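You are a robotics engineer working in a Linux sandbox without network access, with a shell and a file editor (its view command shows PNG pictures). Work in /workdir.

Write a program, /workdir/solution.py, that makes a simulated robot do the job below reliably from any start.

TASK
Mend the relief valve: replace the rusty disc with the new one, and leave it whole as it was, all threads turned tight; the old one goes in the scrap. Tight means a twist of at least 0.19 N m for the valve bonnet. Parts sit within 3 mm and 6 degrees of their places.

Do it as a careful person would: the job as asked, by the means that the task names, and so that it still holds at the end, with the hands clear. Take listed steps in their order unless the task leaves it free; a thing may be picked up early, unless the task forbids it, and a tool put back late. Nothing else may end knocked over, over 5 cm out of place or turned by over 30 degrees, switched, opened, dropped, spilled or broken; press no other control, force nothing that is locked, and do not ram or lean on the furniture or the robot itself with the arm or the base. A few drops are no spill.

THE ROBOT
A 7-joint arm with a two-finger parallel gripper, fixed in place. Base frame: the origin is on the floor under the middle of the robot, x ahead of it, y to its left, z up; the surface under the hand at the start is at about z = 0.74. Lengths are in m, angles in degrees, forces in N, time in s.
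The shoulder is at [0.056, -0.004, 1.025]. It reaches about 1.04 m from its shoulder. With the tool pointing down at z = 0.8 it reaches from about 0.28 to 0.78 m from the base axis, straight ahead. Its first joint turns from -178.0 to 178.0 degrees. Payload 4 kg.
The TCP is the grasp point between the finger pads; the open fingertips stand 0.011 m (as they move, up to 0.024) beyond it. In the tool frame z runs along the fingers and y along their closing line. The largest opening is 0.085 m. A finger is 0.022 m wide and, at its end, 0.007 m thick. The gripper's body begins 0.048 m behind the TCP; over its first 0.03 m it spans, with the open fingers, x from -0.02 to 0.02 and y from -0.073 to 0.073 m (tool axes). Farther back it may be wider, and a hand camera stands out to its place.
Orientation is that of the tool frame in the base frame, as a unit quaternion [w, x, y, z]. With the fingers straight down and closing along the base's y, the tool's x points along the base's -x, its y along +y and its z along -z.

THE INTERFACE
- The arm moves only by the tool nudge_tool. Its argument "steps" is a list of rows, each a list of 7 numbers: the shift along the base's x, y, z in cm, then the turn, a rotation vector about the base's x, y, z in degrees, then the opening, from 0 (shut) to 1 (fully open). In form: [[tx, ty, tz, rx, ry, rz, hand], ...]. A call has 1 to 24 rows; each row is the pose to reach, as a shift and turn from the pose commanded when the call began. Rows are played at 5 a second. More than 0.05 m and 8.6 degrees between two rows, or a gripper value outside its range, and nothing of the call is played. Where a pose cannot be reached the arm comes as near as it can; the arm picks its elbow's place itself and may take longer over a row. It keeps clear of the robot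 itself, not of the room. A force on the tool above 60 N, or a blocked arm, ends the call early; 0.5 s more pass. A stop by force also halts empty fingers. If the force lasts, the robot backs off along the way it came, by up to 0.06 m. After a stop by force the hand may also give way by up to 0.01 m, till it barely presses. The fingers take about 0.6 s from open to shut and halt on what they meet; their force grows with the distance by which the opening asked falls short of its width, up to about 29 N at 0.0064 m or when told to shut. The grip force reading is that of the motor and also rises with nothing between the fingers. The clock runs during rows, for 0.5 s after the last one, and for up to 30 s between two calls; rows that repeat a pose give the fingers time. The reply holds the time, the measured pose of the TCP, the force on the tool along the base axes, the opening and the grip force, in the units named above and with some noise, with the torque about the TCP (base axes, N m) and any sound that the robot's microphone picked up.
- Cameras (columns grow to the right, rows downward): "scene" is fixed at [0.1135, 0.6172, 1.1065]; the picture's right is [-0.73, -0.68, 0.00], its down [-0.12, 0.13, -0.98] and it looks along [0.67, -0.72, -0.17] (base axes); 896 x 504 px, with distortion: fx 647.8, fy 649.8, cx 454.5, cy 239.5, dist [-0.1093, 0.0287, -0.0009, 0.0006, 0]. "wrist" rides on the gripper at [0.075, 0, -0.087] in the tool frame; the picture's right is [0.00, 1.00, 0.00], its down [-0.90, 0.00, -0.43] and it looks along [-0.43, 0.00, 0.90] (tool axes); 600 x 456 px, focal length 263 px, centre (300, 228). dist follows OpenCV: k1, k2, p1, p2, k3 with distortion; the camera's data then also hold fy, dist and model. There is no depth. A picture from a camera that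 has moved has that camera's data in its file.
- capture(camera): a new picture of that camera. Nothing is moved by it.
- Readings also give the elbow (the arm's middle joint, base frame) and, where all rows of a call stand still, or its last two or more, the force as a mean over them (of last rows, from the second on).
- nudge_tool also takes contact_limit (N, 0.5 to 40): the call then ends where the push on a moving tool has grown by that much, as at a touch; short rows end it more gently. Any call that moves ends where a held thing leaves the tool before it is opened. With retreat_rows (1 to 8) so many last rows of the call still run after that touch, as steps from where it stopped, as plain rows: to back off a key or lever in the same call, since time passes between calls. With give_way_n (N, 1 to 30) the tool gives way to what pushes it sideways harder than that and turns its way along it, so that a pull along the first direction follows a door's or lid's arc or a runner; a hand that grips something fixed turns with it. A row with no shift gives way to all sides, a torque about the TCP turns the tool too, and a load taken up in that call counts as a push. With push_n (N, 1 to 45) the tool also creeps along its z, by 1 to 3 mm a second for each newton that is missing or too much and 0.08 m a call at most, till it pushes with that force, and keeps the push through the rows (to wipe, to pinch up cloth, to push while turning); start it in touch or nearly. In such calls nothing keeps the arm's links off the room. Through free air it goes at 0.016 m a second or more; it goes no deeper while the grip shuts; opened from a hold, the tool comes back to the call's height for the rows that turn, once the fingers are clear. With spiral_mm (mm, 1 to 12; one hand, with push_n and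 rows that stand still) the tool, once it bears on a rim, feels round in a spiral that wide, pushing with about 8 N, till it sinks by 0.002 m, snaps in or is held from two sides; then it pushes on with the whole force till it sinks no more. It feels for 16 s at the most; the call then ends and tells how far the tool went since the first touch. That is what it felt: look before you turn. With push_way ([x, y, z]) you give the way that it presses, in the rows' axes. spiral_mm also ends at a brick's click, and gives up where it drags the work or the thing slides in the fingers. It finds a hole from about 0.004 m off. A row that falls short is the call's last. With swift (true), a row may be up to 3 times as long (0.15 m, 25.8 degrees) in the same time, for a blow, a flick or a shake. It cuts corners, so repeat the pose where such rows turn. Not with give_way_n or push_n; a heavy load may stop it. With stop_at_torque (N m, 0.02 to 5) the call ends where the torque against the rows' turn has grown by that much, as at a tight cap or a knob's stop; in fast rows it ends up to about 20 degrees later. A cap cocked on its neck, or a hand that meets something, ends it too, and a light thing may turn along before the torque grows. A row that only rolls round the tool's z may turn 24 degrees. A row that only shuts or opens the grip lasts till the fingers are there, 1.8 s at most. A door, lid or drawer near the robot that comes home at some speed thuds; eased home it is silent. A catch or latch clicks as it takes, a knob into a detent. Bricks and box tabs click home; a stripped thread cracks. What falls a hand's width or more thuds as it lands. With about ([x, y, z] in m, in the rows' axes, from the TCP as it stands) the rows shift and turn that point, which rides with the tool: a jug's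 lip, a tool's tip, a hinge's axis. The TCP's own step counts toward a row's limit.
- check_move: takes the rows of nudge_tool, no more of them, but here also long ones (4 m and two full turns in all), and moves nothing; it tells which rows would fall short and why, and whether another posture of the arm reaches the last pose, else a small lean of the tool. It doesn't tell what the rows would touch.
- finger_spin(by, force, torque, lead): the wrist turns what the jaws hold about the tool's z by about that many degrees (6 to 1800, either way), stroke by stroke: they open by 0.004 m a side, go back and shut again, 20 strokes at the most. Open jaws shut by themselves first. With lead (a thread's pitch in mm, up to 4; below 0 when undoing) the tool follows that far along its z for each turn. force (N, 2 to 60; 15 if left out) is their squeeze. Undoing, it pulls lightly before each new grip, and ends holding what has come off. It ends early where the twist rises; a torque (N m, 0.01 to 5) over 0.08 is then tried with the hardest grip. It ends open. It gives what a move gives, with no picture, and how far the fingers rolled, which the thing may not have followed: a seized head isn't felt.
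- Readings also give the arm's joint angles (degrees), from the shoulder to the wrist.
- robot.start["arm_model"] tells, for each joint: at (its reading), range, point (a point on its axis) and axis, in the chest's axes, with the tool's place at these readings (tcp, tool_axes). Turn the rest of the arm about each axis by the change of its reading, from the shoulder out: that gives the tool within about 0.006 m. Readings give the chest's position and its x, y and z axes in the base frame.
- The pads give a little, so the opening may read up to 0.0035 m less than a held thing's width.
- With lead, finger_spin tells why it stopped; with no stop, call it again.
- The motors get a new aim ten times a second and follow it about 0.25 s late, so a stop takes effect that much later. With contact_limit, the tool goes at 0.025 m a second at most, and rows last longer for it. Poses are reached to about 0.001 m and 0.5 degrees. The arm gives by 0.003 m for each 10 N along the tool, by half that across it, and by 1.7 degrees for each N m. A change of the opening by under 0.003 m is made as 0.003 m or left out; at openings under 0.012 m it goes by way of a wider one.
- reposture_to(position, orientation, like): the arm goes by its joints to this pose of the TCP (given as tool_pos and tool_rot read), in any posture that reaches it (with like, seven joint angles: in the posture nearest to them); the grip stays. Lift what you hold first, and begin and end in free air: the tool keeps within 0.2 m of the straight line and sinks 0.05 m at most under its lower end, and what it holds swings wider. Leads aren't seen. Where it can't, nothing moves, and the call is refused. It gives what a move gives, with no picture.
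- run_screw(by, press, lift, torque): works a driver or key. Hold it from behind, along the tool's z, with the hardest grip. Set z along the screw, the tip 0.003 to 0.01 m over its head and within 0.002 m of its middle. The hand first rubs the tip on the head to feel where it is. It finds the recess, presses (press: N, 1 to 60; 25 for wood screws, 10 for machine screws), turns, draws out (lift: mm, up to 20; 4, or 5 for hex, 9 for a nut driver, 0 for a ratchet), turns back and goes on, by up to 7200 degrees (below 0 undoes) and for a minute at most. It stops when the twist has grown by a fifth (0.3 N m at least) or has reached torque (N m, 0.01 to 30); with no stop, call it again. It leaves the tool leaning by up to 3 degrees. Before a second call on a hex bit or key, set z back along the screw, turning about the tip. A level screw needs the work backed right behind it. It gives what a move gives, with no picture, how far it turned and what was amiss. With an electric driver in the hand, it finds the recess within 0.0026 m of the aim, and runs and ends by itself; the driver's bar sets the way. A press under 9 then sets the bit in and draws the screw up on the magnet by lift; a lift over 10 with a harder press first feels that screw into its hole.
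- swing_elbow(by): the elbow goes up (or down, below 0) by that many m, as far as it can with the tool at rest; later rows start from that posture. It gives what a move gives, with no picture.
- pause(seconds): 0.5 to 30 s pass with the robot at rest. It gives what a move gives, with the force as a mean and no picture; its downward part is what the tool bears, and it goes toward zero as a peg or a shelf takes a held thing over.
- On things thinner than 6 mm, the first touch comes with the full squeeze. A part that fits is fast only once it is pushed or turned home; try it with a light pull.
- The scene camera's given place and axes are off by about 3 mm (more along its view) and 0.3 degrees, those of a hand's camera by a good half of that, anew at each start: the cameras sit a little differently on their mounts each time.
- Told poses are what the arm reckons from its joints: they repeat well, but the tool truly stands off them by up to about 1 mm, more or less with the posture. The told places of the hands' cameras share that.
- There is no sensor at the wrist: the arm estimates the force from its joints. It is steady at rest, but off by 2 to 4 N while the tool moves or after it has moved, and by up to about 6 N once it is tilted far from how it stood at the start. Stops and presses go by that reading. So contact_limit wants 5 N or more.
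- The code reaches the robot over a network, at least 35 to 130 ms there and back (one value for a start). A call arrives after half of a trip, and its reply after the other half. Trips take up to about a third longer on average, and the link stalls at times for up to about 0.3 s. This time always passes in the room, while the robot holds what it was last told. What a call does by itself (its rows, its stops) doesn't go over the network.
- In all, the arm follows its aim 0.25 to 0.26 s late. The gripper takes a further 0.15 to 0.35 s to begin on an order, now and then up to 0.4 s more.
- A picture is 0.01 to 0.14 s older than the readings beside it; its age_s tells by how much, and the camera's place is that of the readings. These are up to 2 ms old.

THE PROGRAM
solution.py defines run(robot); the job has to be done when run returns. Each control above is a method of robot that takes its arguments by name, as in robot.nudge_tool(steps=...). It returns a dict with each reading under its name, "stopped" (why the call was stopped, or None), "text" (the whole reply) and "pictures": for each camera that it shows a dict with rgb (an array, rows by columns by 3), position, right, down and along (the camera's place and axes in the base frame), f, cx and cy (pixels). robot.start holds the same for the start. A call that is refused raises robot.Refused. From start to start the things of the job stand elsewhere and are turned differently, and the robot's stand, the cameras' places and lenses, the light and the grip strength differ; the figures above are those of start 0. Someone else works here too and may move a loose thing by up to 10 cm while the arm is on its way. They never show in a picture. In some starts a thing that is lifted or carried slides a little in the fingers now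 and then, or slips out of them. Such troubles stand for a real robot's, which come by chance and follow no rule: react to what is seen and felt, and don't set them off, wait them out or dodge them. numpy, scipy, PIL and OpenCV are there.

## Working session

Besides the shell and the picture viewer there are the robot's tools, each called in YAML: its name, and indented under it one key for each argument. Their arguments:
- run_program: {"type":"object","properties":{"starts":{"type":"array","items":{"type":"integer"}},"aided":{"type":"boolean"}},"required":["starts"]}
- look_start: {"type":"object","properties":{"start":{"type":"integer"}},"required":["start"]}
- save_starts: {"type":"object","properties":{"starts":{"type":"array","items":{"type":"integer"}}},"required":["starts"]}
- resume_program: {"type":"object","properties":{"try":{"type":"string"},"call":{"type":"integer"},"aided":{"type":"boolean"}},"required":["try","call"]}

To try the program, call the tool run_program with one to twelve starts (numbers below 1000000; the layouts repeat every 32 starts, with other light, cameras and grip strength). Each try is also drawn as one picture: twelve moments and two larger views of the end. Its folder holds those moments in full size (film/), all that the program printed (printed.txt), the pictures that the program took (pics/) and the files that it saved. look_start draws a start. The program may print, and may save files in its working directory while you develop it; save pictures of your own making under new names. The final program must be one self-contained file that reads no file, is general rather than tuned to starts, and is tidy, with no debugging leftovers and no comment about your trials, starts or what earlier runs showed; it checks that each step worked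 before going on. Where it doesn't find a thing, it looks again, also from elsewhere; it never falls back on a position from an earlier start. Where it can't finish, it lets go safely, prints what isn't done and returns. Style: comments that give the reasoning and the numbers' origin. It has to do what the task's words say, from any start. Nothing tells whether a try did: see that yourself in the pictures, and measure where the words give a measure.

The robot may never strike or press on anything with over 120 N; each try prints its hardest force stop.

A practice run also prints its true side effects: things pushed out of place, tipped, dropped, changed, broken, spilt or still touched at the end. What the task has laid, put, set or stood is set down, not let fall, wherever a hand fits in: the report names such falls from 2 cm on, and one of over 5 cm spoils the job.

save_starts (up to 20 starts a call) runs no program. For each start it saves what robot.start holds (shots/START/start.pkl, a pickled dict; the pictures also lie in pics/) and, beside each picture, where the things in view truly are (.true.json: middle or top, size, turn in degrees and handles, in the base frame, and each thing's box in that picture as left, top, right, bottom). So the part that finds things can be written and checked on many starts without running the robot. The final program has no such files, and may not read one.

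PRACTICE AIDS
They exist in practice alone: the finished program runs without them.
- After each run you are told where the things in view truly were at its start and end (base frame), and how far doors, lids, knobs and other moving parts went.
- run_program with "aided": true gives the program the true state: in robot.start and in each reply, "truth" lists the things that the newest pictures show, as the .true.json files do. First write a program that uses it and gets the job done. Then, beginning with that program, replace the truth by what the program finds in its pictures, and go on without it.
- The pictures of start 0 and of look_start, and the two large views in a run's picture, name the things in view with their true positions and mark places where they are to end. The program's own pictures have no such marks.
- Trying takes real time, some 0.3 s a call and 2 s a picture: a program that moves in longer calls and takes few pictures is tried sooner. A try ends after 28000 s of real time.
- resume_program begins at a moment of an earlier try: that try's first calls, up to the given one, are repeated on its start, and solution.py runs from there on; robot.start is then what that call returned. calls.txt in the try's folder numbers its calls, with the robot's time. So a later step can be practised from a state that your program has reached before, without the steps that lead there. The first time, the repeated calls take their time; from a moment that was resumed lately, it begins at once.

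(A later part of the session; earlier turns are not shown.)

```bash
cd /workdir && ls && wc -l src/*.py && cat dev/build.sh && cat src/a_vision.py
```

```text
__pycache__
dev
pics
runs
shots
solution.py
src
start0
  506 src/a_vision.py
  229 src/b_arm.py
  384 src/c_bench.py
  769 src/d_job.py
 1888 total
#!/bin/bash
# build.sh [extra files...] : solution.py = program (+ dev extras)
cd /workdir && cat src/a_vision.py src/b_arm.py src/c_bench.py src/d_job.py "$@" > solution.py && python3 -m py_compile solution.py && wc -l solution.py
"""Mend the relief valve: swap its rusty disc for the new one.

The valve is a stack on the disc's stem (guide, lower spring plate, spring, upper spring plate)
under a screwed bonnet. The program unscrews the bonnet, stands each part on a free spot of the
table, puts the rusty disc in the scrap tray, builds the stack up again on the new disc and
screws the bonnet tight.

Everything is found with the wrist camera, by laying the outlines of the parts over its
pictures. Each transfer is a loop of "look where the part is, do the next right thing with it",
so a part that was moved, has slid or has fallen is dealt with by the same code.

Lengths are in m and angles in degrees; tables of dimensions are in mm.
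"""
from collections import namedtuple
from contextlib import suppress
from copy import copy
from itertools import islice, product

import cv2
import numpy as np
from scipy import ndimage
from scipy.spatial.transform import Rotation

MM = 0.001
UP = np.array([0.0, 0.0, 1.0])
STILL = np.zeros((1, 3))  # a list of shifts that holds only the zero shift
TABLE = 0.740  # height of the work surface, from the robot's description

# Every part is round, so a point and a direction say all about how it lies.
Pose = namedtuple("Pose", "base axis")


def unit(v):
    return v / np.linalg.norm(v)


def length(v):
    return float(np.linalg.norm(v))


def toward(azimuth, lean=90.0):
    """Unit vector that leans from the vertical towards the given compass direction."""
    a, t = np.radians([azimuth, lean])
    return np.array([np.cos(a) * np.sin(t), np.sin(a) * np.sin(t), np.cos(t)])


def azimuth_of(v):
    return float(np.degrees(np.arctan2(v[1], v[0])))


def lean_of(axis):
    return float(np.degrees(np.arccos(np.clip(axis[2], -1, 1))))


def wrap(angle):
    return (angle + 180.0) % 360.0 - 180.0


def frame_of(axis):
    """Some rotation matrix whose third column is the axis."""
    side = unit(np.cross(axis, [1, 0, 0] if abs(axis[0]) < 0.9 else [0, 1, 0]))
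    return np.column_stack([side, np.cross(axis, side), axis])


def ring(radius, height, count):
    a = np.linspace(0, 2 * np.pi, count, endpoint=False)
    return np.column_stack([radius * np.cos(a), radius * np.sin(a), np.full(count, height)])


def lattice(reach, step):
    """All shifts within +-reach (x, y, z, in mm) in the given steps, in m."""
    ticks = [np.arange(-(r // step), r // step + 0.5) * step * MM for r in reach]
    return np.stack(np.meshgrid(*ticks), -1).reshape(-1, 3)


def fingertip(width):
    """How far the fingertips stand beyond the TCP at an opening.

    The fingers swing on 57 mm links; that gives the stated 11 mm open and 24 mm shut.
    """
    swing = np.arcsin((width / 2 - 0.006) / 0.057)
    return 0.0243 - 0.057 * (1 - np.cos(swing))


# --------------------------------------------------------------------------------------------
# Pictures
# --------------------------------------------------------------------------------------------

# The wrist camera's nominal place, and its right, down and along axes, in the tool frame.
Mount = namedtuple("Mount", "place axes")
NOMINAL_MOUNT = Mount(np.array([0.075, 0.0, -0.088]),
                      np.array([[0.0, 1.0, 0.0], toward(180, 115.46), toward(180, 25.46)]))

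# Hue range, least and most saturation, least and most brightness of each material, after the
# picture has been divided by the colour of the grey table. The ranges lie wide around what
# the materials measure: brass 32-42 deg, paint 136, rust 12-17, tray 2, base plate 216.
COLOURS = {
    "brass": (22, 65, 0.25, 1.0, 0.2, 9.0),
    "green": (100, 170, 0.22, 1.0, 0.1, 9.0),
    "patina": (20, 190, 0.08, 0.6, 0.08, 2.0),
    "rust": (2, 24, 0.3, 1.0, 0.08, 1.6),
    "red": (-20, 10, 0.45, 1.0, 0.2, 9.0),
    "blue": (195, 240, 0.15, 1.0, 0.2, 9.0),
    "steel": (-20, 340, 0.0, 0.2, 0.3, 9.0),
    "dull": (-20, 340, 0.0, 0.2, 0.0, 0.8),
    "table": (-20, 340, 0.0, 0.055, 0.45, 1.5),
    "paper": (20, 80, 0.055, 0.22, 1.05, 9.0),
}


def table_colour(pictures):
    """The colour that most of the pictures show above the fingers, which is the table's."""
    pixels = np.vstack([cv2.blur(p[:260], (5, 5))[::4, ::4].reshape(-1, 3) for p in pictures])
    pixels = pixels + 1.0
    colour = np.median(pixels, axis=0)
    for _ in range(3):
        ratio = pixels / colour
        tint = np.abs(ratio / ratio.mean(1, keepdims=True) - 1).max(1)
        colour = np.median(pixels[tint <= max(0.04, np.quantile(tint, 0.2))], axis=0)
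    return colour


class View:
    """One wrist picture with the pose and opening of the hand that took it."""

    def __init__(self, picture, tcp, tool, width, white, mount):
        self.tcp, self.tool, self.width = tcp, tool, width
        self.place(mount)
        self.focal = picture["f"]
        self.centre = np.array([picture["cx"], picture["cy"]]) - 0.5
        self.size = np.array(picture["rgb"].shape[1::-1])
        image = (picture["rgb"] / white).astype(np.float32)
        self.hsv = cv2.cvtColor(cv2.GaussianBlur(image, (0, 0), 1.5), cv2.COLOR_RGB2HSV)
        self.glare = cv2.blur(picture["rgb"], (3, 3)).min(2) > 235
        # Edges are taken from brightness and two colour differences together, because brass
        # and grey steel can be just as bright as the table.
        r, g, b = image.transpose(2, 0, 1)
        self.take_edges(np.dstack([(r + g + b) / 3, 0.8 * (r - b), g - (r + b) / 2]))
        # An edge counts half when it is 2.5 times as steep as this picture's grain.
        self.faint = 2.5 * float(np.median(np.linalg.norm(self.gx[:260], axis=2))) + 0.008

    def take_edges(self, channels):
        channels = cv2.GaussianBlur(channels, (0, 0), 0.7)
        self.gx = cv2.Sobel(channels, -1, 1, 0, scale=1 / 8)
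        self.gy = cv2.Sobel(channels, -1, 0, 1, scale=1 / 8)
        self.maps = {}

    def silhouette(self, name):
        """The same view with no other edges than those around a material. Gaps of up to 15 px
        are closed, which is 5 mm at the fingers."""
        if (name, "silhouette") not in self.maps:
            disk = cv2.getStructuringElement(cv2.MORPH_ELLIPSE, (17, 17))
            mask = cv2.morphologyEx(self.colour(name), cv2.MORPH_CLOSE, disk)
            view = self.maps[name, "silhouette"] = copy(self)
            view.take_edges(cv2.GaussianBlur(np.dstack([mask] * 3), (0, 0), 1))
            view.maps[name] = mask
        return self.maps[name, "silhouette"]

    def place(self, mount):
        self.eye = self.tcp + self.tool @ mount.place
        self.axes = mount.axes @ self.tool.T

    def pixels(self, points):
        q = (points - self.eye) @ self.axes.T
        return self.centre + self.focal * q[..., :2] / np.maximum(q[..., 2:], MM)

    def on_level(self, pixels, height):
        """Where the rays through the pixels meet a level plane."""
        flat = (np.asarray(pixels, float) - self.centre) / self.focal
        ray = np.concatenate([flat, np.ones_like(flat[..., :1])], -1) @ self.axes
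        return self.eye + ray * (height - self.eye[2]) / np.minimum(ray[..., 2:], -0.05)

    def sees(self, points):
        """Which points are in the picture and not behind the hand."""
        uv = self.pixels(points)
        # The palm fills the picture from row 392 down.
        seen = (uv > 3).all(1) & (uv < [self.size[0] - 4, 392]).all(1)
        local, eye = (points - self.tcp) @ self.tool, (self.eye - self.tcp) @ self.tool
        # Follow each line of sight through four slices of the 22 mm wide fingers, which
        # thicken from the tip and end in the wide knuckles 30 mm farther back.
        for x in (0.012, 0.004, -0.004, -0.012):
            t = (x - local[:, 0]) / (eye[0] - local[:, 0] + 1e-9)
            cut = local + t[:, None] * (eye - local)
            back = fingertip(self.width) + 0.5 * MM - cut[:, 2]
            out = np.abs(cut[:, 1]) - self.width / 2 + 0.5 * MM
            thickness = np.where(back > 0.03, 1.0, 0.010 + 0.3 * back)
            seen &= ~((t > 0) & (t < 1) & (back > 0) & (out > 0) & (out < thickness))
        return seen

    def colour(self, name):
        """1 where the picture has the material's colour, else 0."""
        if name not in self.maps:
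            h0, h1, s0, s1, v0, v1 = COLOURS[name]
            h, s, v = self.hsv.transpose(2, 0, 1)
            h = np.where(h > 340, h - 360, h)
            mask = (h >= h0) & (h <= h1) & (s >= s0) & (s <= s1) & (v >= v0) & (v <= v1)
            if name in ("brass", "paper"):
                mask |= self.glare
            self.maps[name] = mask.astype(np.float32)
        return self.maps[name]

    def lines(self, blur):
        """Edge directions as (cos 2a, sin 2a), so that a line's two sides count alike."""
        if blur not in self.maps:
            xx, yy, xy = ((a * b).sum(2) for a, b in
                          ((self.gx, self.gx), (self.gy, self.gy), (self.gx, self.gy)))
            power = xx + yy
            crest = power / (cv2.dilate(power, np.ones((3, 3))) + 1e-9)
            field = np.dstack([xx - yy, 2 * xy]) * (crest / (power + self.faint ** 2))[..., None]
            # Blurring lets a coarse search feel an edge from farther off; the factor makes up
            # for what it takes from the height of a crest about 0.9 px wide.
            self.maps[blur] = cv2.GaussianBlur(field, (0, 0), blur) * np.hypot(1, blur / 0.9)
        return self.maps[blur]

    def read(self, image, points):
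        """The image's values at a two-dimensional array of points."""
        return cv2.remap(image, self.pixels(points).astype(np.float32), None, cv2.INTER_LINEAR)

    def normals(self, points, tangents):
        along = self.pixels(points + 0.1 * MM * tangents) - self.pixels(points)
        along /= np.linalg.norm(along, axis=1, keepdims=True) + 1e-12
        return along[:, ::-1] * [1, -1]

    def agreement(self, points, tangents, shifts, blur):
        """For each shift of an outline, the summed agreement of the picture's edges with it."""
        nx, ny = self.normals(points, tangents).T
        twice = np.column_stack([nx * nx - ny * ny, 2 * nx * ny])
        return np.einsum("snk,nk->s", self.read(self.lines(blur), points + shifts[:, None]), twice)

    def misfit(self, points, tangents, reach):
        """Looks across an outline for the nearest edge, up to reach pixels away.

        Gives for each point the edge's offset in pixels, a weight from 0 to 1, and how the
        offset changes when the point moves.
        """
        normal = self.normals(points, tangents)
        steps = np.arange(-reach - 0.5, reach + 0.51, 0.5)
        slope = 0
        for aside in (-1, 0, 1):
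            start = self.pixels(points) + aside * normal[:, ::-1] * [-1, 1]
            at = (start[:, None] + steps[:, None] * normal[:, None]).astype(np.float32)
            slope = (slope + cv2.remap(self.gx, at, None, cv2.INTER_CUBIC) * normal[:, None, :1]
                     + cv2.remap(self.gy, at, None, cv2.INTER_CUBIC) * normal[:, None, 1:])
        slope = np.linalg.norm(slope, axis=2) / 3
        inner = slope[:, 1:-1]
        crest = (inner >= slope[:, :-2]) & (inner > slope[:, 2:])
        nearness = np.exp(-0.5 * (steps[1:-1] / (0.6 * reach)) ** 2)
        row, best = np.arange(len(points)), np.argmax(crest * np.sqrt(inner) * nearness, axis=1)
        a, b, c = (slope[row, best + k] for k in range(3))
        offset = steps[best + 1] + 0.25 * np.clip((a - c) / np.minimum(a - 2 * b + c, -1e-9), -1, 1)
        weight = crest[row, best] * b ** 2 / (b ** 2 + self.faint ** 2)
        weight = weight / (1 + (offset / (0.45 * reach)) ** 2) ** 2
        q = (points - self.eye) @ self.axes.T
        change = np.column_stack([normal, -(normal * q[:, :2]).sum(1) / q[:, 2]])
        return offset, weight, (change * self.focal / q[:, 2:]) @ self.axes


# Sharp edges of the open hand that the camera always sees, measured on the gripper (tool frame,
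# mm, mirrored in y): the pad's far side, its end, and three edges of the palm's plate.
HAND_EDGES = [((-10.62, 42.5, 6.0), (-10.7, 42.5, -24.0), 16),
              ((7.0, 42.5, 10.32), (-6.0, 42.5, 10.39), 8),
              ((8.91, 9.0, -48.0), (8.91, 14.8, -48.0), 8),
              ((8.45, 7.0, -48.0), (5.87, 1.5, -48.0), 8),
              ((8.2, 15.81, -48.0), (5.0, 16.59, -48.0), 3)]


def calibrate(views):
    """Finds how the camera sits on the hand from where it sees the open fingers.

    Its stated place is off by some 2 mm, and a spring plate has only 0.55 mm play on the stem.
    """
    points, tangents = [], []
    for start, end, count in HAND_EDGES:
        for mirror in ([MM, MM, MM], [MM, -MM, MM]):
            points.append(np.linspace(start, end, count) * mirror)
            tangents.append(np.tile(unit(points[-1][-1] - points[-1][0]), (count, 1)))
    points, tangents = np.vstack(points), np.vstack(tangents)
    spread = np.array([2 * MM] * 3 + [np.radians(0.3)] * 3)  # the stated errors
    shifts = lattice((6, 6, 6), 0.6)
    score = -0.3 * ((shifts / spread[0]) ** 2).sum(1)
    for view in views:
        view.place(NOMINAL_MOUNT)
        score += view.agreement(view.tcp + points @ view.tool.T, tangents @ view.tool.T,
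                                -shifts @ view.tool.T, 0.7) / len(views)
    error = np.concatenate([shifts[np.argmax(score)], np.zeros(3)])

    def mount():
        turn = Rotation.from_rotvec(error[3:]).as_matrix()
        return Mount(NOMINAL_MOUNT.place + error[:3], NOMINAL_MOUNT.axes @ turn.T)

    for reach in (3, 2, 1.5):
        normal, pull = np.diag(spread ** -2), -error / spread ** 2
        for view in views:
            view.place(mount())
            offset, weight, change = view.misfit(view.tcp + points @ view.tool.T,
                                                 tangents @ view.tool.T, reach)
            change = change @ view.tool
            change = -np.hstack([change, np.cross(points - mount().place, change)])
            weighted = change.T * weight / 0.5 ** 2 / len(views)  # edges are good to 0.5 px
            normal, pull = normal + weighted @ change, pull + weighted @ offset
        error += np.linalg.solve(normal, pull)
    for view in views:
        view.place(mount())
    return mount()


# --------------------------------------------------------------------------------------------
# Shapes, and fitting them to pictures
# --------------------------------------------------------------------------------------------

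class Shape:
    """A turned part: tubes (inner radius, outer radius, from, to, material) along its axis,
    and the circles (radius, height) that show as edges."""

    def __init__(self, tubes, rims):
        self.tubes = np.array([t[:4] for t in tubes]) * MM
        self.materials = [t[4] for t in tubes]
        self.rims = np.array(rims) * MM
        self.height = self.tubes[:, 3].max()
        self.radius, self.widest = self.tubes[:, 1].max(), self.tubes[:, 1].argmax()

    def lowest(self, axis):
        """Height of the part's lowest point over its base point."""
        ends = self.tubes[:, 2:] * axis[2]
        return float((ends.min(1) - self.tubes[:, 1] * np.hypot(*axis[:2])).min())

    def hides(self, pose, points, eye):
        """Which points are hidden from the eye. Tubes are shrunk by 0.7 mm for this, so that
        they don't hide their own edges."""
        frame = frame_of(pose.axis)
        start, skin = (points - pose.base) @ frame, 0.7 * MM
        way = (eye - points) @ frame + 1e-9
        nearest = -(start[:, :2] * way[:, :2]).sum(1) / (way[:, :2] ** 2).sum(1)
        hidden = np.zeros(len(points), bool)
        for inner, outer, low, high in self.tubes:
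            ends = (np.array([[low + skin], [high - skin]]) - start[:, 2]) / way[:, 2]
            enter, leave = np.maximum(ends.min(0), 0), np.minimum(ends.max(0), 1)
            at = np.stack([enter, leave, np.clip(nearest, enter, leave)])[..., None]
            radii = np.linalg.norm(start[:, :2] + at * way[:, :2], axis=2)
            hidden |= ((leave > enter) & (radii[2] < outer - skin)
                       & (radii[:2].max(0) > inner + skin * (inner > 0)))
        return hidden

    def outline(self, pose, view):
        """Points and tangents on the rims and the tubes' sides, 2.5 px apart in the picture."""
        frame = frame_of(pose.axis)
        eye = (view.eye - pose.base) @ frame
        step = 2.5 * length(eye - self.height / 2 * UP) / view.focal
        points = [ring(r, z, int(2 * np.pi * r / step) + 1) for r, z in self.rims]
        tangents = [np.cross(UP, p) / r for p, (r, _) in zip(points, self.rims)]
        off_axis = np.hypot(*eye[:2])
        for _, radius, low, high in self.tubes[self.tubes[:, 1] < off_axis / 1.2]:
            heights = np.arange(low + step / 2, high, step)
            graze = np.degrees(np.arccos(radius / off_axis))
            for side in (graze, -graze):
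                points.append(radius * toward(azimuth_of(eye) + side) + heights[:, None] * UP)
                tangents.append(np.tile(UP, (len(heights), 1)))
        points, tangents = np.vstack(points), np.vstack(tangents)
        # Stretches that run along the line of sight look short and are thinned out.
        share = (np.linalg.norm(np.cross(tangents, points - eye), axis=1)
                 / np.linalg.norm(points - eye, axis=1))
        keep = np.diff(np.floor(np.cumsum(share)), prepend=0) > 0
        return pose.base + points[keep] @ frame.T, tangents[keep] @ frame.T

    def surface(self, pose):
        """Points on the end faces and sides of the tubes, with the material of each."""
        points, materials = [], []
        for (inner, outer, low, high), material in zip(self.tubes, self.materials):
            count = int(np.clip(outer / MM, 4, 12))
            rings = [(0.25 * inner + 0.75 * outer, z) for z in (low, high)]
            rings += [(outer - 0.5 * MM, low + f * (high - low)) for f in (0.3, 0.7)]
            points += [ring(r, z, count) for r, z in rings]
            materials += [material] * 4 * count
        return pose.base + np.vstack(points) @ frame_of(pose.axis).T, np.array(materials)


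class Sighting(namedtuple("Sighting", "pose edges colour count")):
    """How well a pose agrees with the pictures: the mean agreement of the edges along count
    outline points (about 0.7 for a part, 0 for clutter) and the share of the right colour."""

    @property
    def merit(self):
        # A longer outline agrees by chance less often.
        return (self.edges - 0.2) * np.sqrt(self.count) * self.colour

    @property
    def good(self):
        return self.edges > 0.33 and self.colour > 0.45 and self.count >= 30


NOTHING = Sighting(None, 0.0, 0.0, 0)

# How much play a fit has (see Match.fit). One view can't tell distance well, so a part that
# rests on something known is only let slide on it, and one on the valve's axis only rise.
SLIDING = (3, 3, 0.05, 0.05, 0.05, 5)
RISING = (0.5, 0.5, 3, 0.05, 0.05, 5)
FREE = (4, 4, 4, 8, 8, 8)


class Match:
    """Holds a shape against some views; others are (shape, pose) pairs that may hide it."""

    def __init__(self, shape, views, others=()):
        self.shape, self.views, self.others = shape, views, list(others)

    def visible(self, view, pose, points):
        seen = view.sees(points) & ~self.shape.hides(pose, points, view.eye)
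        sight = unit(pose.base - view.eye)
        for shape, where in self.others:
            aside = length(np.cross(where.base - view.eye, sight))
            if aside < shape.height + shape.radius + self.shape.height + self.shape.radius:
                seen &= ~shape.hides(where, points, view.eye)
        return seen

    def outlines(self, pose):
        for view in self.views:
            # From the side any coil of the spring could pass for its end, so there only its
            # silhouette counts: the points that don't have the spring behind them.
            coils = self.shape is SPRING and abs(unit(view.eye - pose.base) @ pose.axis) < 0.7
            points, tangents = (SPRING_HULL if coils else self.shape).outline(pose, view)
            seen = self.visible(view, pose, points)
            if coils:
                seen &= ~SPRING_HULL.hides(pose, points, 2 * points - view.eye)
                seen &= ~SPRING_HULL.hides(pose, points, view.eye)
                view = view.silhouette("green")
            if seen.sum() >= 8:
                yield view, points[seen], tangents[seen]

    def scan(self, pose, shifts=STILL, blur=0.7):
        """The best sighting among the shifted copies of a pose."""
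        edges, colour, count, spots = np.zeros(len(shifts)), np.zeros(len(shifts)), 0, 0
        surface, materials = self.shape.surface(pose)
        for view, points, tangents in self.outlines(pose):
            edges += view.agreement(points, tangents, shifts, blur)
            count += len(points)
            seen = self.visible(view, pose, surface)
            spots += seen.sum()
            for material in set(materials[seen]):
                at = surface[seen & (materials == material)] + shifts[:, None]
                colour += view.read(view.colour(material), at).sum(1)
        if not spots:
            return NOTHING
        best = np.argmax(edges * colour)
        return Sighting(Pose(pose.base + shifts[best], pose.axis),
                        edges[best] / count, colour[best] / spots, count)

    def shows_through(self, pose):
        """The mean agreement of those edges of the other things that the shape would hide."""
        total, count = 0.0, 20  # a few points prove nothing
        for shape, where in self.others:
            rest = [other for other in self.others if other[1] is not where]
            for view, points, tangents in Match(shape, self.views, rest).outlines(where):
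                hidden = self.shape.hides(pose, points, view.eye)
                if hidden.any():
                    total += view.agreement(points[hidden], tangents[hidden], STILL, 0.7)[0]
                    count += hidden.sum()
        return total / count

    def fit(self, pose, play, frame=np.eye(3)):
        """Refines a pose by least squares on the edges.

        play holds how far the middle of the part may be off along the frame's axes (mm) and
        how far it may be turned about them (degrees).
        """
        if pose is None:
            return NOTHING
        spread = np.concatenate([np.multiply(play[:3], MM), np.radians(play[3:])])
        half = self.shape.height / 2
        first, error = Pose(pose.base + half * pose.axis, pose.axis), np.zeros(6)
        for reach in (3, 2.5, 2, 1.5, 1.5):
            normal, pull = np.diag(spread ** -2), -error / spread ** 2
            for view, points, tangents in self.outlines(pose):
                offset, weight, change = view.misfit(points, tangents, reach)
                turn = np.cross(points - pose.base - half * pose.axis, change)
                change = np.hstack([change @ frame, turn @ frame])
                normal = normal + (change.T * weight) @ change
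                pull = pull + (change.T * weight) @ offset
            error += np.linalg.solve(normal, pull)
            axis = Rotation.from_rotvec(frame @ error[3:]).apply(first.axis)
            pose = Pose(first.base + frame @ error[:3] - half * axis, axis)
        return self.scan(pose)


# The dimensions are measured on the parts. Each shape stands as it does in the valve.
LOWER_PLATE = Shape([(4, 15.8, 0, 9.5, "steel"), (4, 9, 9.5, 14, "steel")],
                    [(16, 0.7), (16, 9.1), (9.1, 10), (9, 13.7), (3.8, 13.7), (4.2, 0)])
UPPER_PLATE = Shape([(4, 9, 0, 4.5, "steel"), (4, 15.8, 4.5, 14, "steel")],
                    [(16, 13.3), (16, 4.9), (9.1, 4), (9, 0.3), (3.8, 0.3), (4.2, 14)])
GUIDE = Shape([(5.8, 19, 0, 7, "brass"), (5.8, 22.3, 7, 16.4, "brass"),
               (5.8, 10, 16.4, 26, "brass")],
              [(19, 0.3), (5.8, 0.3), (22.2, 7.5), (22.6, 16.2), (10.1, 17.1), (9.4, 26),
               (5.8, 25.3)])
SPRING = Shape([(10, 14.1, 0, 37, "green")], [(14.2, 2.5), (9.8, 0.5), (14, 36.6), (9.8, 36.7)])
SPRING_HULL = Shape([(0, 14.1, 0, 37, "green")], [(14.1, 0.5), (14.1, 36.5)])
NEW_DISC, RUSTY_DISC = (
    Shape([(0, 13, 0, 3, foot), (0, 14.6, 3, 8, foot), (0, 5.5, 8, 44.5, stem),
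           (0, 3.45, 44.5, 102.5, stem)], [(14.7, 7.5), (5.6, 8.3), (5.6, 44.2), (3.5, 102.2)])
    for foot, stem in (("brass", "steel"), ("patina", "rust")))
BONNET = Shape([(0, 28, 0, 15, "brass"), (0, 21.5, 15, 92.4, "brass"),
                (0, 18, 92.4, 96.8, "brass"), (0, 9, 96.8, 102, "steel"),
                (0, 4, 102, 119, "steel")],
               [(28.5, 0), (27.3, 15), (21.5, 92.4), (18.1, 96.8)])
BODY = Shape([(15, 24, 8, 40, "brass"), (19.6, 27.8, 40, 57, "brass"),
              (19.6, 23.2, 57, 67.5, "brass")], [(28.1, 57.2), (23.3, 67.7), (19.6, 66.8)])
BONNET_TIGHT = TABLE + 0.0585  # height of the bonnet's lower end when it is screwed down
PITCH = 1.5 * MM  # of its thread, which is three turns long
```

```bash
cd /workdir && cat src/b_arm.py
```

```text
# --------------------------------------------------------------------------------------------
# The arm
# --------------------------------------------------------------------------------------------

class Upset(Exception):
    """Something is not as it was believed to be; looking again may sort it out."""


class OutOfReach(Upset):
    """A move has fallen short."""


class GiveUp(Exception):
    """The job can't be finished."""


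SHOULDER = np.array([0.06, 0.0, 1.025])
FULL_OPENING = 0.085
PAD = 0.011  # half the width of a finger
TOUCH = 7.0  # N; the force reading wanders by up to 4 N while the arm moves


def heading_of(point):
    return azimuth_of(point - SHOULDER)


def near_heading(yaw, point):
    """The same yaw, counted so that the last joint is within half a turn of its middle."""
    return heading_of(point) + wrap(yaw - heading_of(point))


class Hand(namedtuple("Hand", "tcp yaw tilt")):
    """A pose of the hand with its closing line level. The camera is on the side that yaw
    points to, and tilt swings the fingers from straight down towards that side."""

    @property
    def axes(self):
        x, z = toward(self.yaw, 90 - self.tilt), toward(self.yaw, 180 - self.tilt)
        return np.column_stack([x, np.cross(z, x), z])

    def shifted(self, shift):
        return self._replace(tcp=self.tcp + shift)

    def raised(self, height):
        return self.shifted(height * UP)

    def between(self, other, share):
        return Hand(*(a + share * (b - a) for a, b in zip(self, other)))

    def reachable(self):
        """With the elbow up. By the arm's model the upper arm is 0.421 long, the forearm 0.314
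        and the hand 0.310, and the wrist bends by 117 and rolls by 175 degrees at most."""
        fingers = self.axes[:, 2]
        wrist = self.tcp - 0.310 * fingers - SHOULDER
        span = length(wrist)
        if not 0.28 < span < 0.718 or abs(self.yaw - heading_of(self.tcp)) > 150:
            return False
        droop = np.degrees(np.arccos((span ** 2 + 0.314 ** 2 - 0.421 ** 2) / (2 * span * 0.314)))
        forearm = toward(azimuth_of(wrist), lean_of(wrist / span) + droop)
        return forearm @ fingers > np.cos(np.radians(110))

    def balls(self, width):
        """Balls (x, y, z, radius) that cover the hand; the first eight are its fingers' ends."""
        tip, pad = fingertip(width) / MM, width / 2 / MM
        paired = [(5.5, pad + 3.5, tip - 5.5, 5.5), (-5.5, pad + 3.5, tip - 5.5, 5.5),
                  (4, pad + 5, tip - 18, 7.5), (-4, pad + 5, tip - 18, 7.5),
                  (0, pad + 8, tip - 32, 13), (0, pad + 14, tip - 48, 18),
                  (0, pad / 2 + 34, -54, 21), (0, 46, -80, 22), (0, 14, -68, 22)]
        balls = [(x, side * y, z, r) for x, y, z, r in paired for side in (1, -1)]
        balls += [(80, 0, -100, 22), (50, 0, -105, 20), (60, 0, -158, 25), (-47, 0, -100, 22)]
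        balls += [(0, 0, z, 44) for z in range(-110, -320, -40)]  # wrist
        balls = np.array(balls) * MM
        return np.column_stack([self.tcp + balls[:, :3] @ self.axes.T, balls[:, 3]])

    def headroom(self, width):
        """Heights of the lowest fingertip corner, and of the lowest point of the rest."""
        tilt = np.radians(self.tilt)
        corner = self.tcp[2] - fingertip(width) * np.cos(tilt) - PAD * abs(np.sin(tilt))
        balls = self.balls(width)[8:]
        return corner, (balls[:, 2] - balls[:, 3]).min()


class Arm:
    """Moves the hand. Rows count from the commanded pose, so that is kept track of in aim."""

    def __init__(self, robot):
        self.robot = robot
        self.opening = FULL_OPENING
        self.read(robot.start)
        self.resync()

    def read(self, reply):
        w, x, y, z = reply["tool_rot"]
        self.tool = Rotation.from_quat([x, y, z, w]).as_matrix()
        self.tcp, self.width = np.array(reply["tool_pos"]), reply["grip_width"]
        self.joints, self.text = reply["joint angles"], reply["text"]
        return reply["stopped"]

    def resync(self):
        yaw = near_heading(azimuth_of(self.tool[:, 1]) + 90, self.tcp)
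        tilt = np.degrees(np.arctan2(self.tool[2, 0], -self.tool[2, 2]))
        self.aim, self.aim_axes = Hand(self.tcp, yaw, tilt), self.tool

    def rows(self, path):
        """The shift and turn from the commanded pose to each pose of a path."""
        rows, last = [], np.zeros(3)
        for hand in path:
            turn = Rotation.from_matrix(hand.axes @ self.aim_axes.T).as_rotvec(degrees=True)
            long_way = turn * (1 - 360 / max(length(turn), 1e-6))
            last = turn if length(turn - last) <= length(long_way - last) else long_way
            rows.append((hand.tcp - self.aim.tcp, last))
        return rows

    def steps(self, rows):
        return [[float(x) for x in (*100 * shift, *turn, self.opening / FULL_OPENING)]
                for shift, turn in rows]

    def can(self, path):
        """Asks the robot whether the arm, as it stands, would get through these poses."""
        return "fall short" not in self.robot.check_move(steps=self.steps(self.rows(path)))["text"]

    def play(self, rows, end, **options):
        """Plays rows that lead to the pose end. False if the asked-for touch or torque came."""
        stopped = self.read(self.robot.nudge_tool(steps=self.steps(rows), **options))
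        way = rows[-1][0]
        if "out of reach" in self.text:
            self.resync()
            raise OutOfReach("a pose is out of reach")
        if not stopped:
            # A move ends some 0.4 mm off by chance, and aim drifts from what the robot was told
            # by up to 1 mm. Taking over a quarter of each long move's miss removes the drift.
            drift = 0.25 * (self.tcp - end.tcp) * [1, 1, 0] * (length(way) > 0.01)
            self.aim, self.aim_axes = end.shifted(drift), end.axes
        elif "row's line" in stopped:
            self.aim = self.aim.shifted(way * ((self.tcp - self.aim.tcp) @ way) / (way @ way))
        else:
            self.resync()
        if stopped and "asked" not in stopped:
            raise Upset(stopped)
        return not stopped

    def follow(self, path, **options):
        """Moves through the poses, five a second. False at a touch."""
        for first in range(0, len(path), 22):  # at 8 degrees a row, less than half a turn
            piece = path[first:first + 22]
            if not self.play(self.rows(piece), piece[-1], **options):
                return False
        return True

    def go(self, hand, step=0.03, **options):
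        """Moves straight to a pose, by step a row. False at a touch."""
        turn = np.hypot(hand.yaw - self.aim.yaw, hand.tilt - self.aim.tilt)
        count = int(max(length(hand.tcp - self.aim.tcp) / step, turn / 7)) + 1
        return self.follow([self.aim.between(hand, (k + 1) / count) for k in range(count)],
                           **options)

    def feel(self, shift, step):
        """Shifts the hand until it touches something. False if it did.

        The force reading can jump by itself, so a touch has to come twice at the same place.
        """
        goal, last = self.aim.shifted(shift), None
        while not self.go(goal, step, contact_limit=TOUCH):
            if last is not None and (self.tcp - last) @ unit(shift) < 0.7 * MM:
                return False
            last = self.tcp
        return True

    def centre(self, point, target):
        """Brings a point of the tool frame over the target."""
        self.go(self.aim.shifted((target - self.aim.tcp - self.tool @ point) * [1, 1, 0]))

    def roll(self, by, rise=0.0, step=23.0, **options):
        """Turns the upright hand about the vertical, as far as the last joint allows."""
        count = int(abs(by) / step) + 1
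        rows = [(rise * UP * (k + 1) / count, by * UP * (k + 1) / count) for k in range(count)]
        with suppress(OutOfReach):
            self.play(rows, self.aim.raised(rise)._replace(yaw=self.aim.yaw + by), **options)

    def spin(self, by, torque, pitch):
        """Screws on what is between the fingers, by feel. True if the torque was reached."""
        self.read(self.robot.finger_spin(by=by, force=30, torque=torque, lead=pitch / MM))
        self.opening = self.width
        self.resync()
        return "rose to the torque" in self.text

    def open(self, width):
        self.opening = float(np.clip(width, 0, FULL_OPENING))
        self.play([(np.zeros(3), np.zeros(3))], self.aim)

    def grip(self, width):
        """Shuts the fingers on something of that width; True if they met it.

        9 mm short of the width gives the full force, and should the part go, the fingers won't
        snap on to the stem inside it.
        """
        self.open(width - 9 * MM)
        # The pads give, so the opening may read up to 3.5 mm less.
        return -4.5 * MM < self.width - width < 3 * MM

    @property
    def gripping(self):
        return self.width > self.opening + 2 * MM

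    def raise_elbow(self):
        """Rolling the hand far swings the elbow aside, which costs reach. This undoes it."""
        if abs(self.joints[2]) > 30:
            self.read(self.robot.swing_elbow(by=0.3))

    def reposture(self, hand):
        """Goes to a pose with the elbow up and the last joint in the middle of its range."""
        x, y, z, w = Rotation.from_matrix(hand.axes).as_quat().tolist()
        try:
            self.read(self.robot.reposture_to(position=hand.tcp.tolist(), orientation=[w, x, y, z],
                                              like=[heading_of(hand.tcp), 40, 0, 60, 0, 80, 0]))
            self.resync()
        except self.robot.Refused:
            self.go(hand)

    def wait(self, seconds):
        self.read(self.robot.pause(seconds=seconds))

    def shoot(self):
        """A wrist picture, with the hand's pose and opening read at rest just before it."""
        self.wait(0.5)
        picture = self.robot.capture(camera="wrist")["pictures"]["wrist"]
        return picture, self.tcp, self.tool, self.width
```

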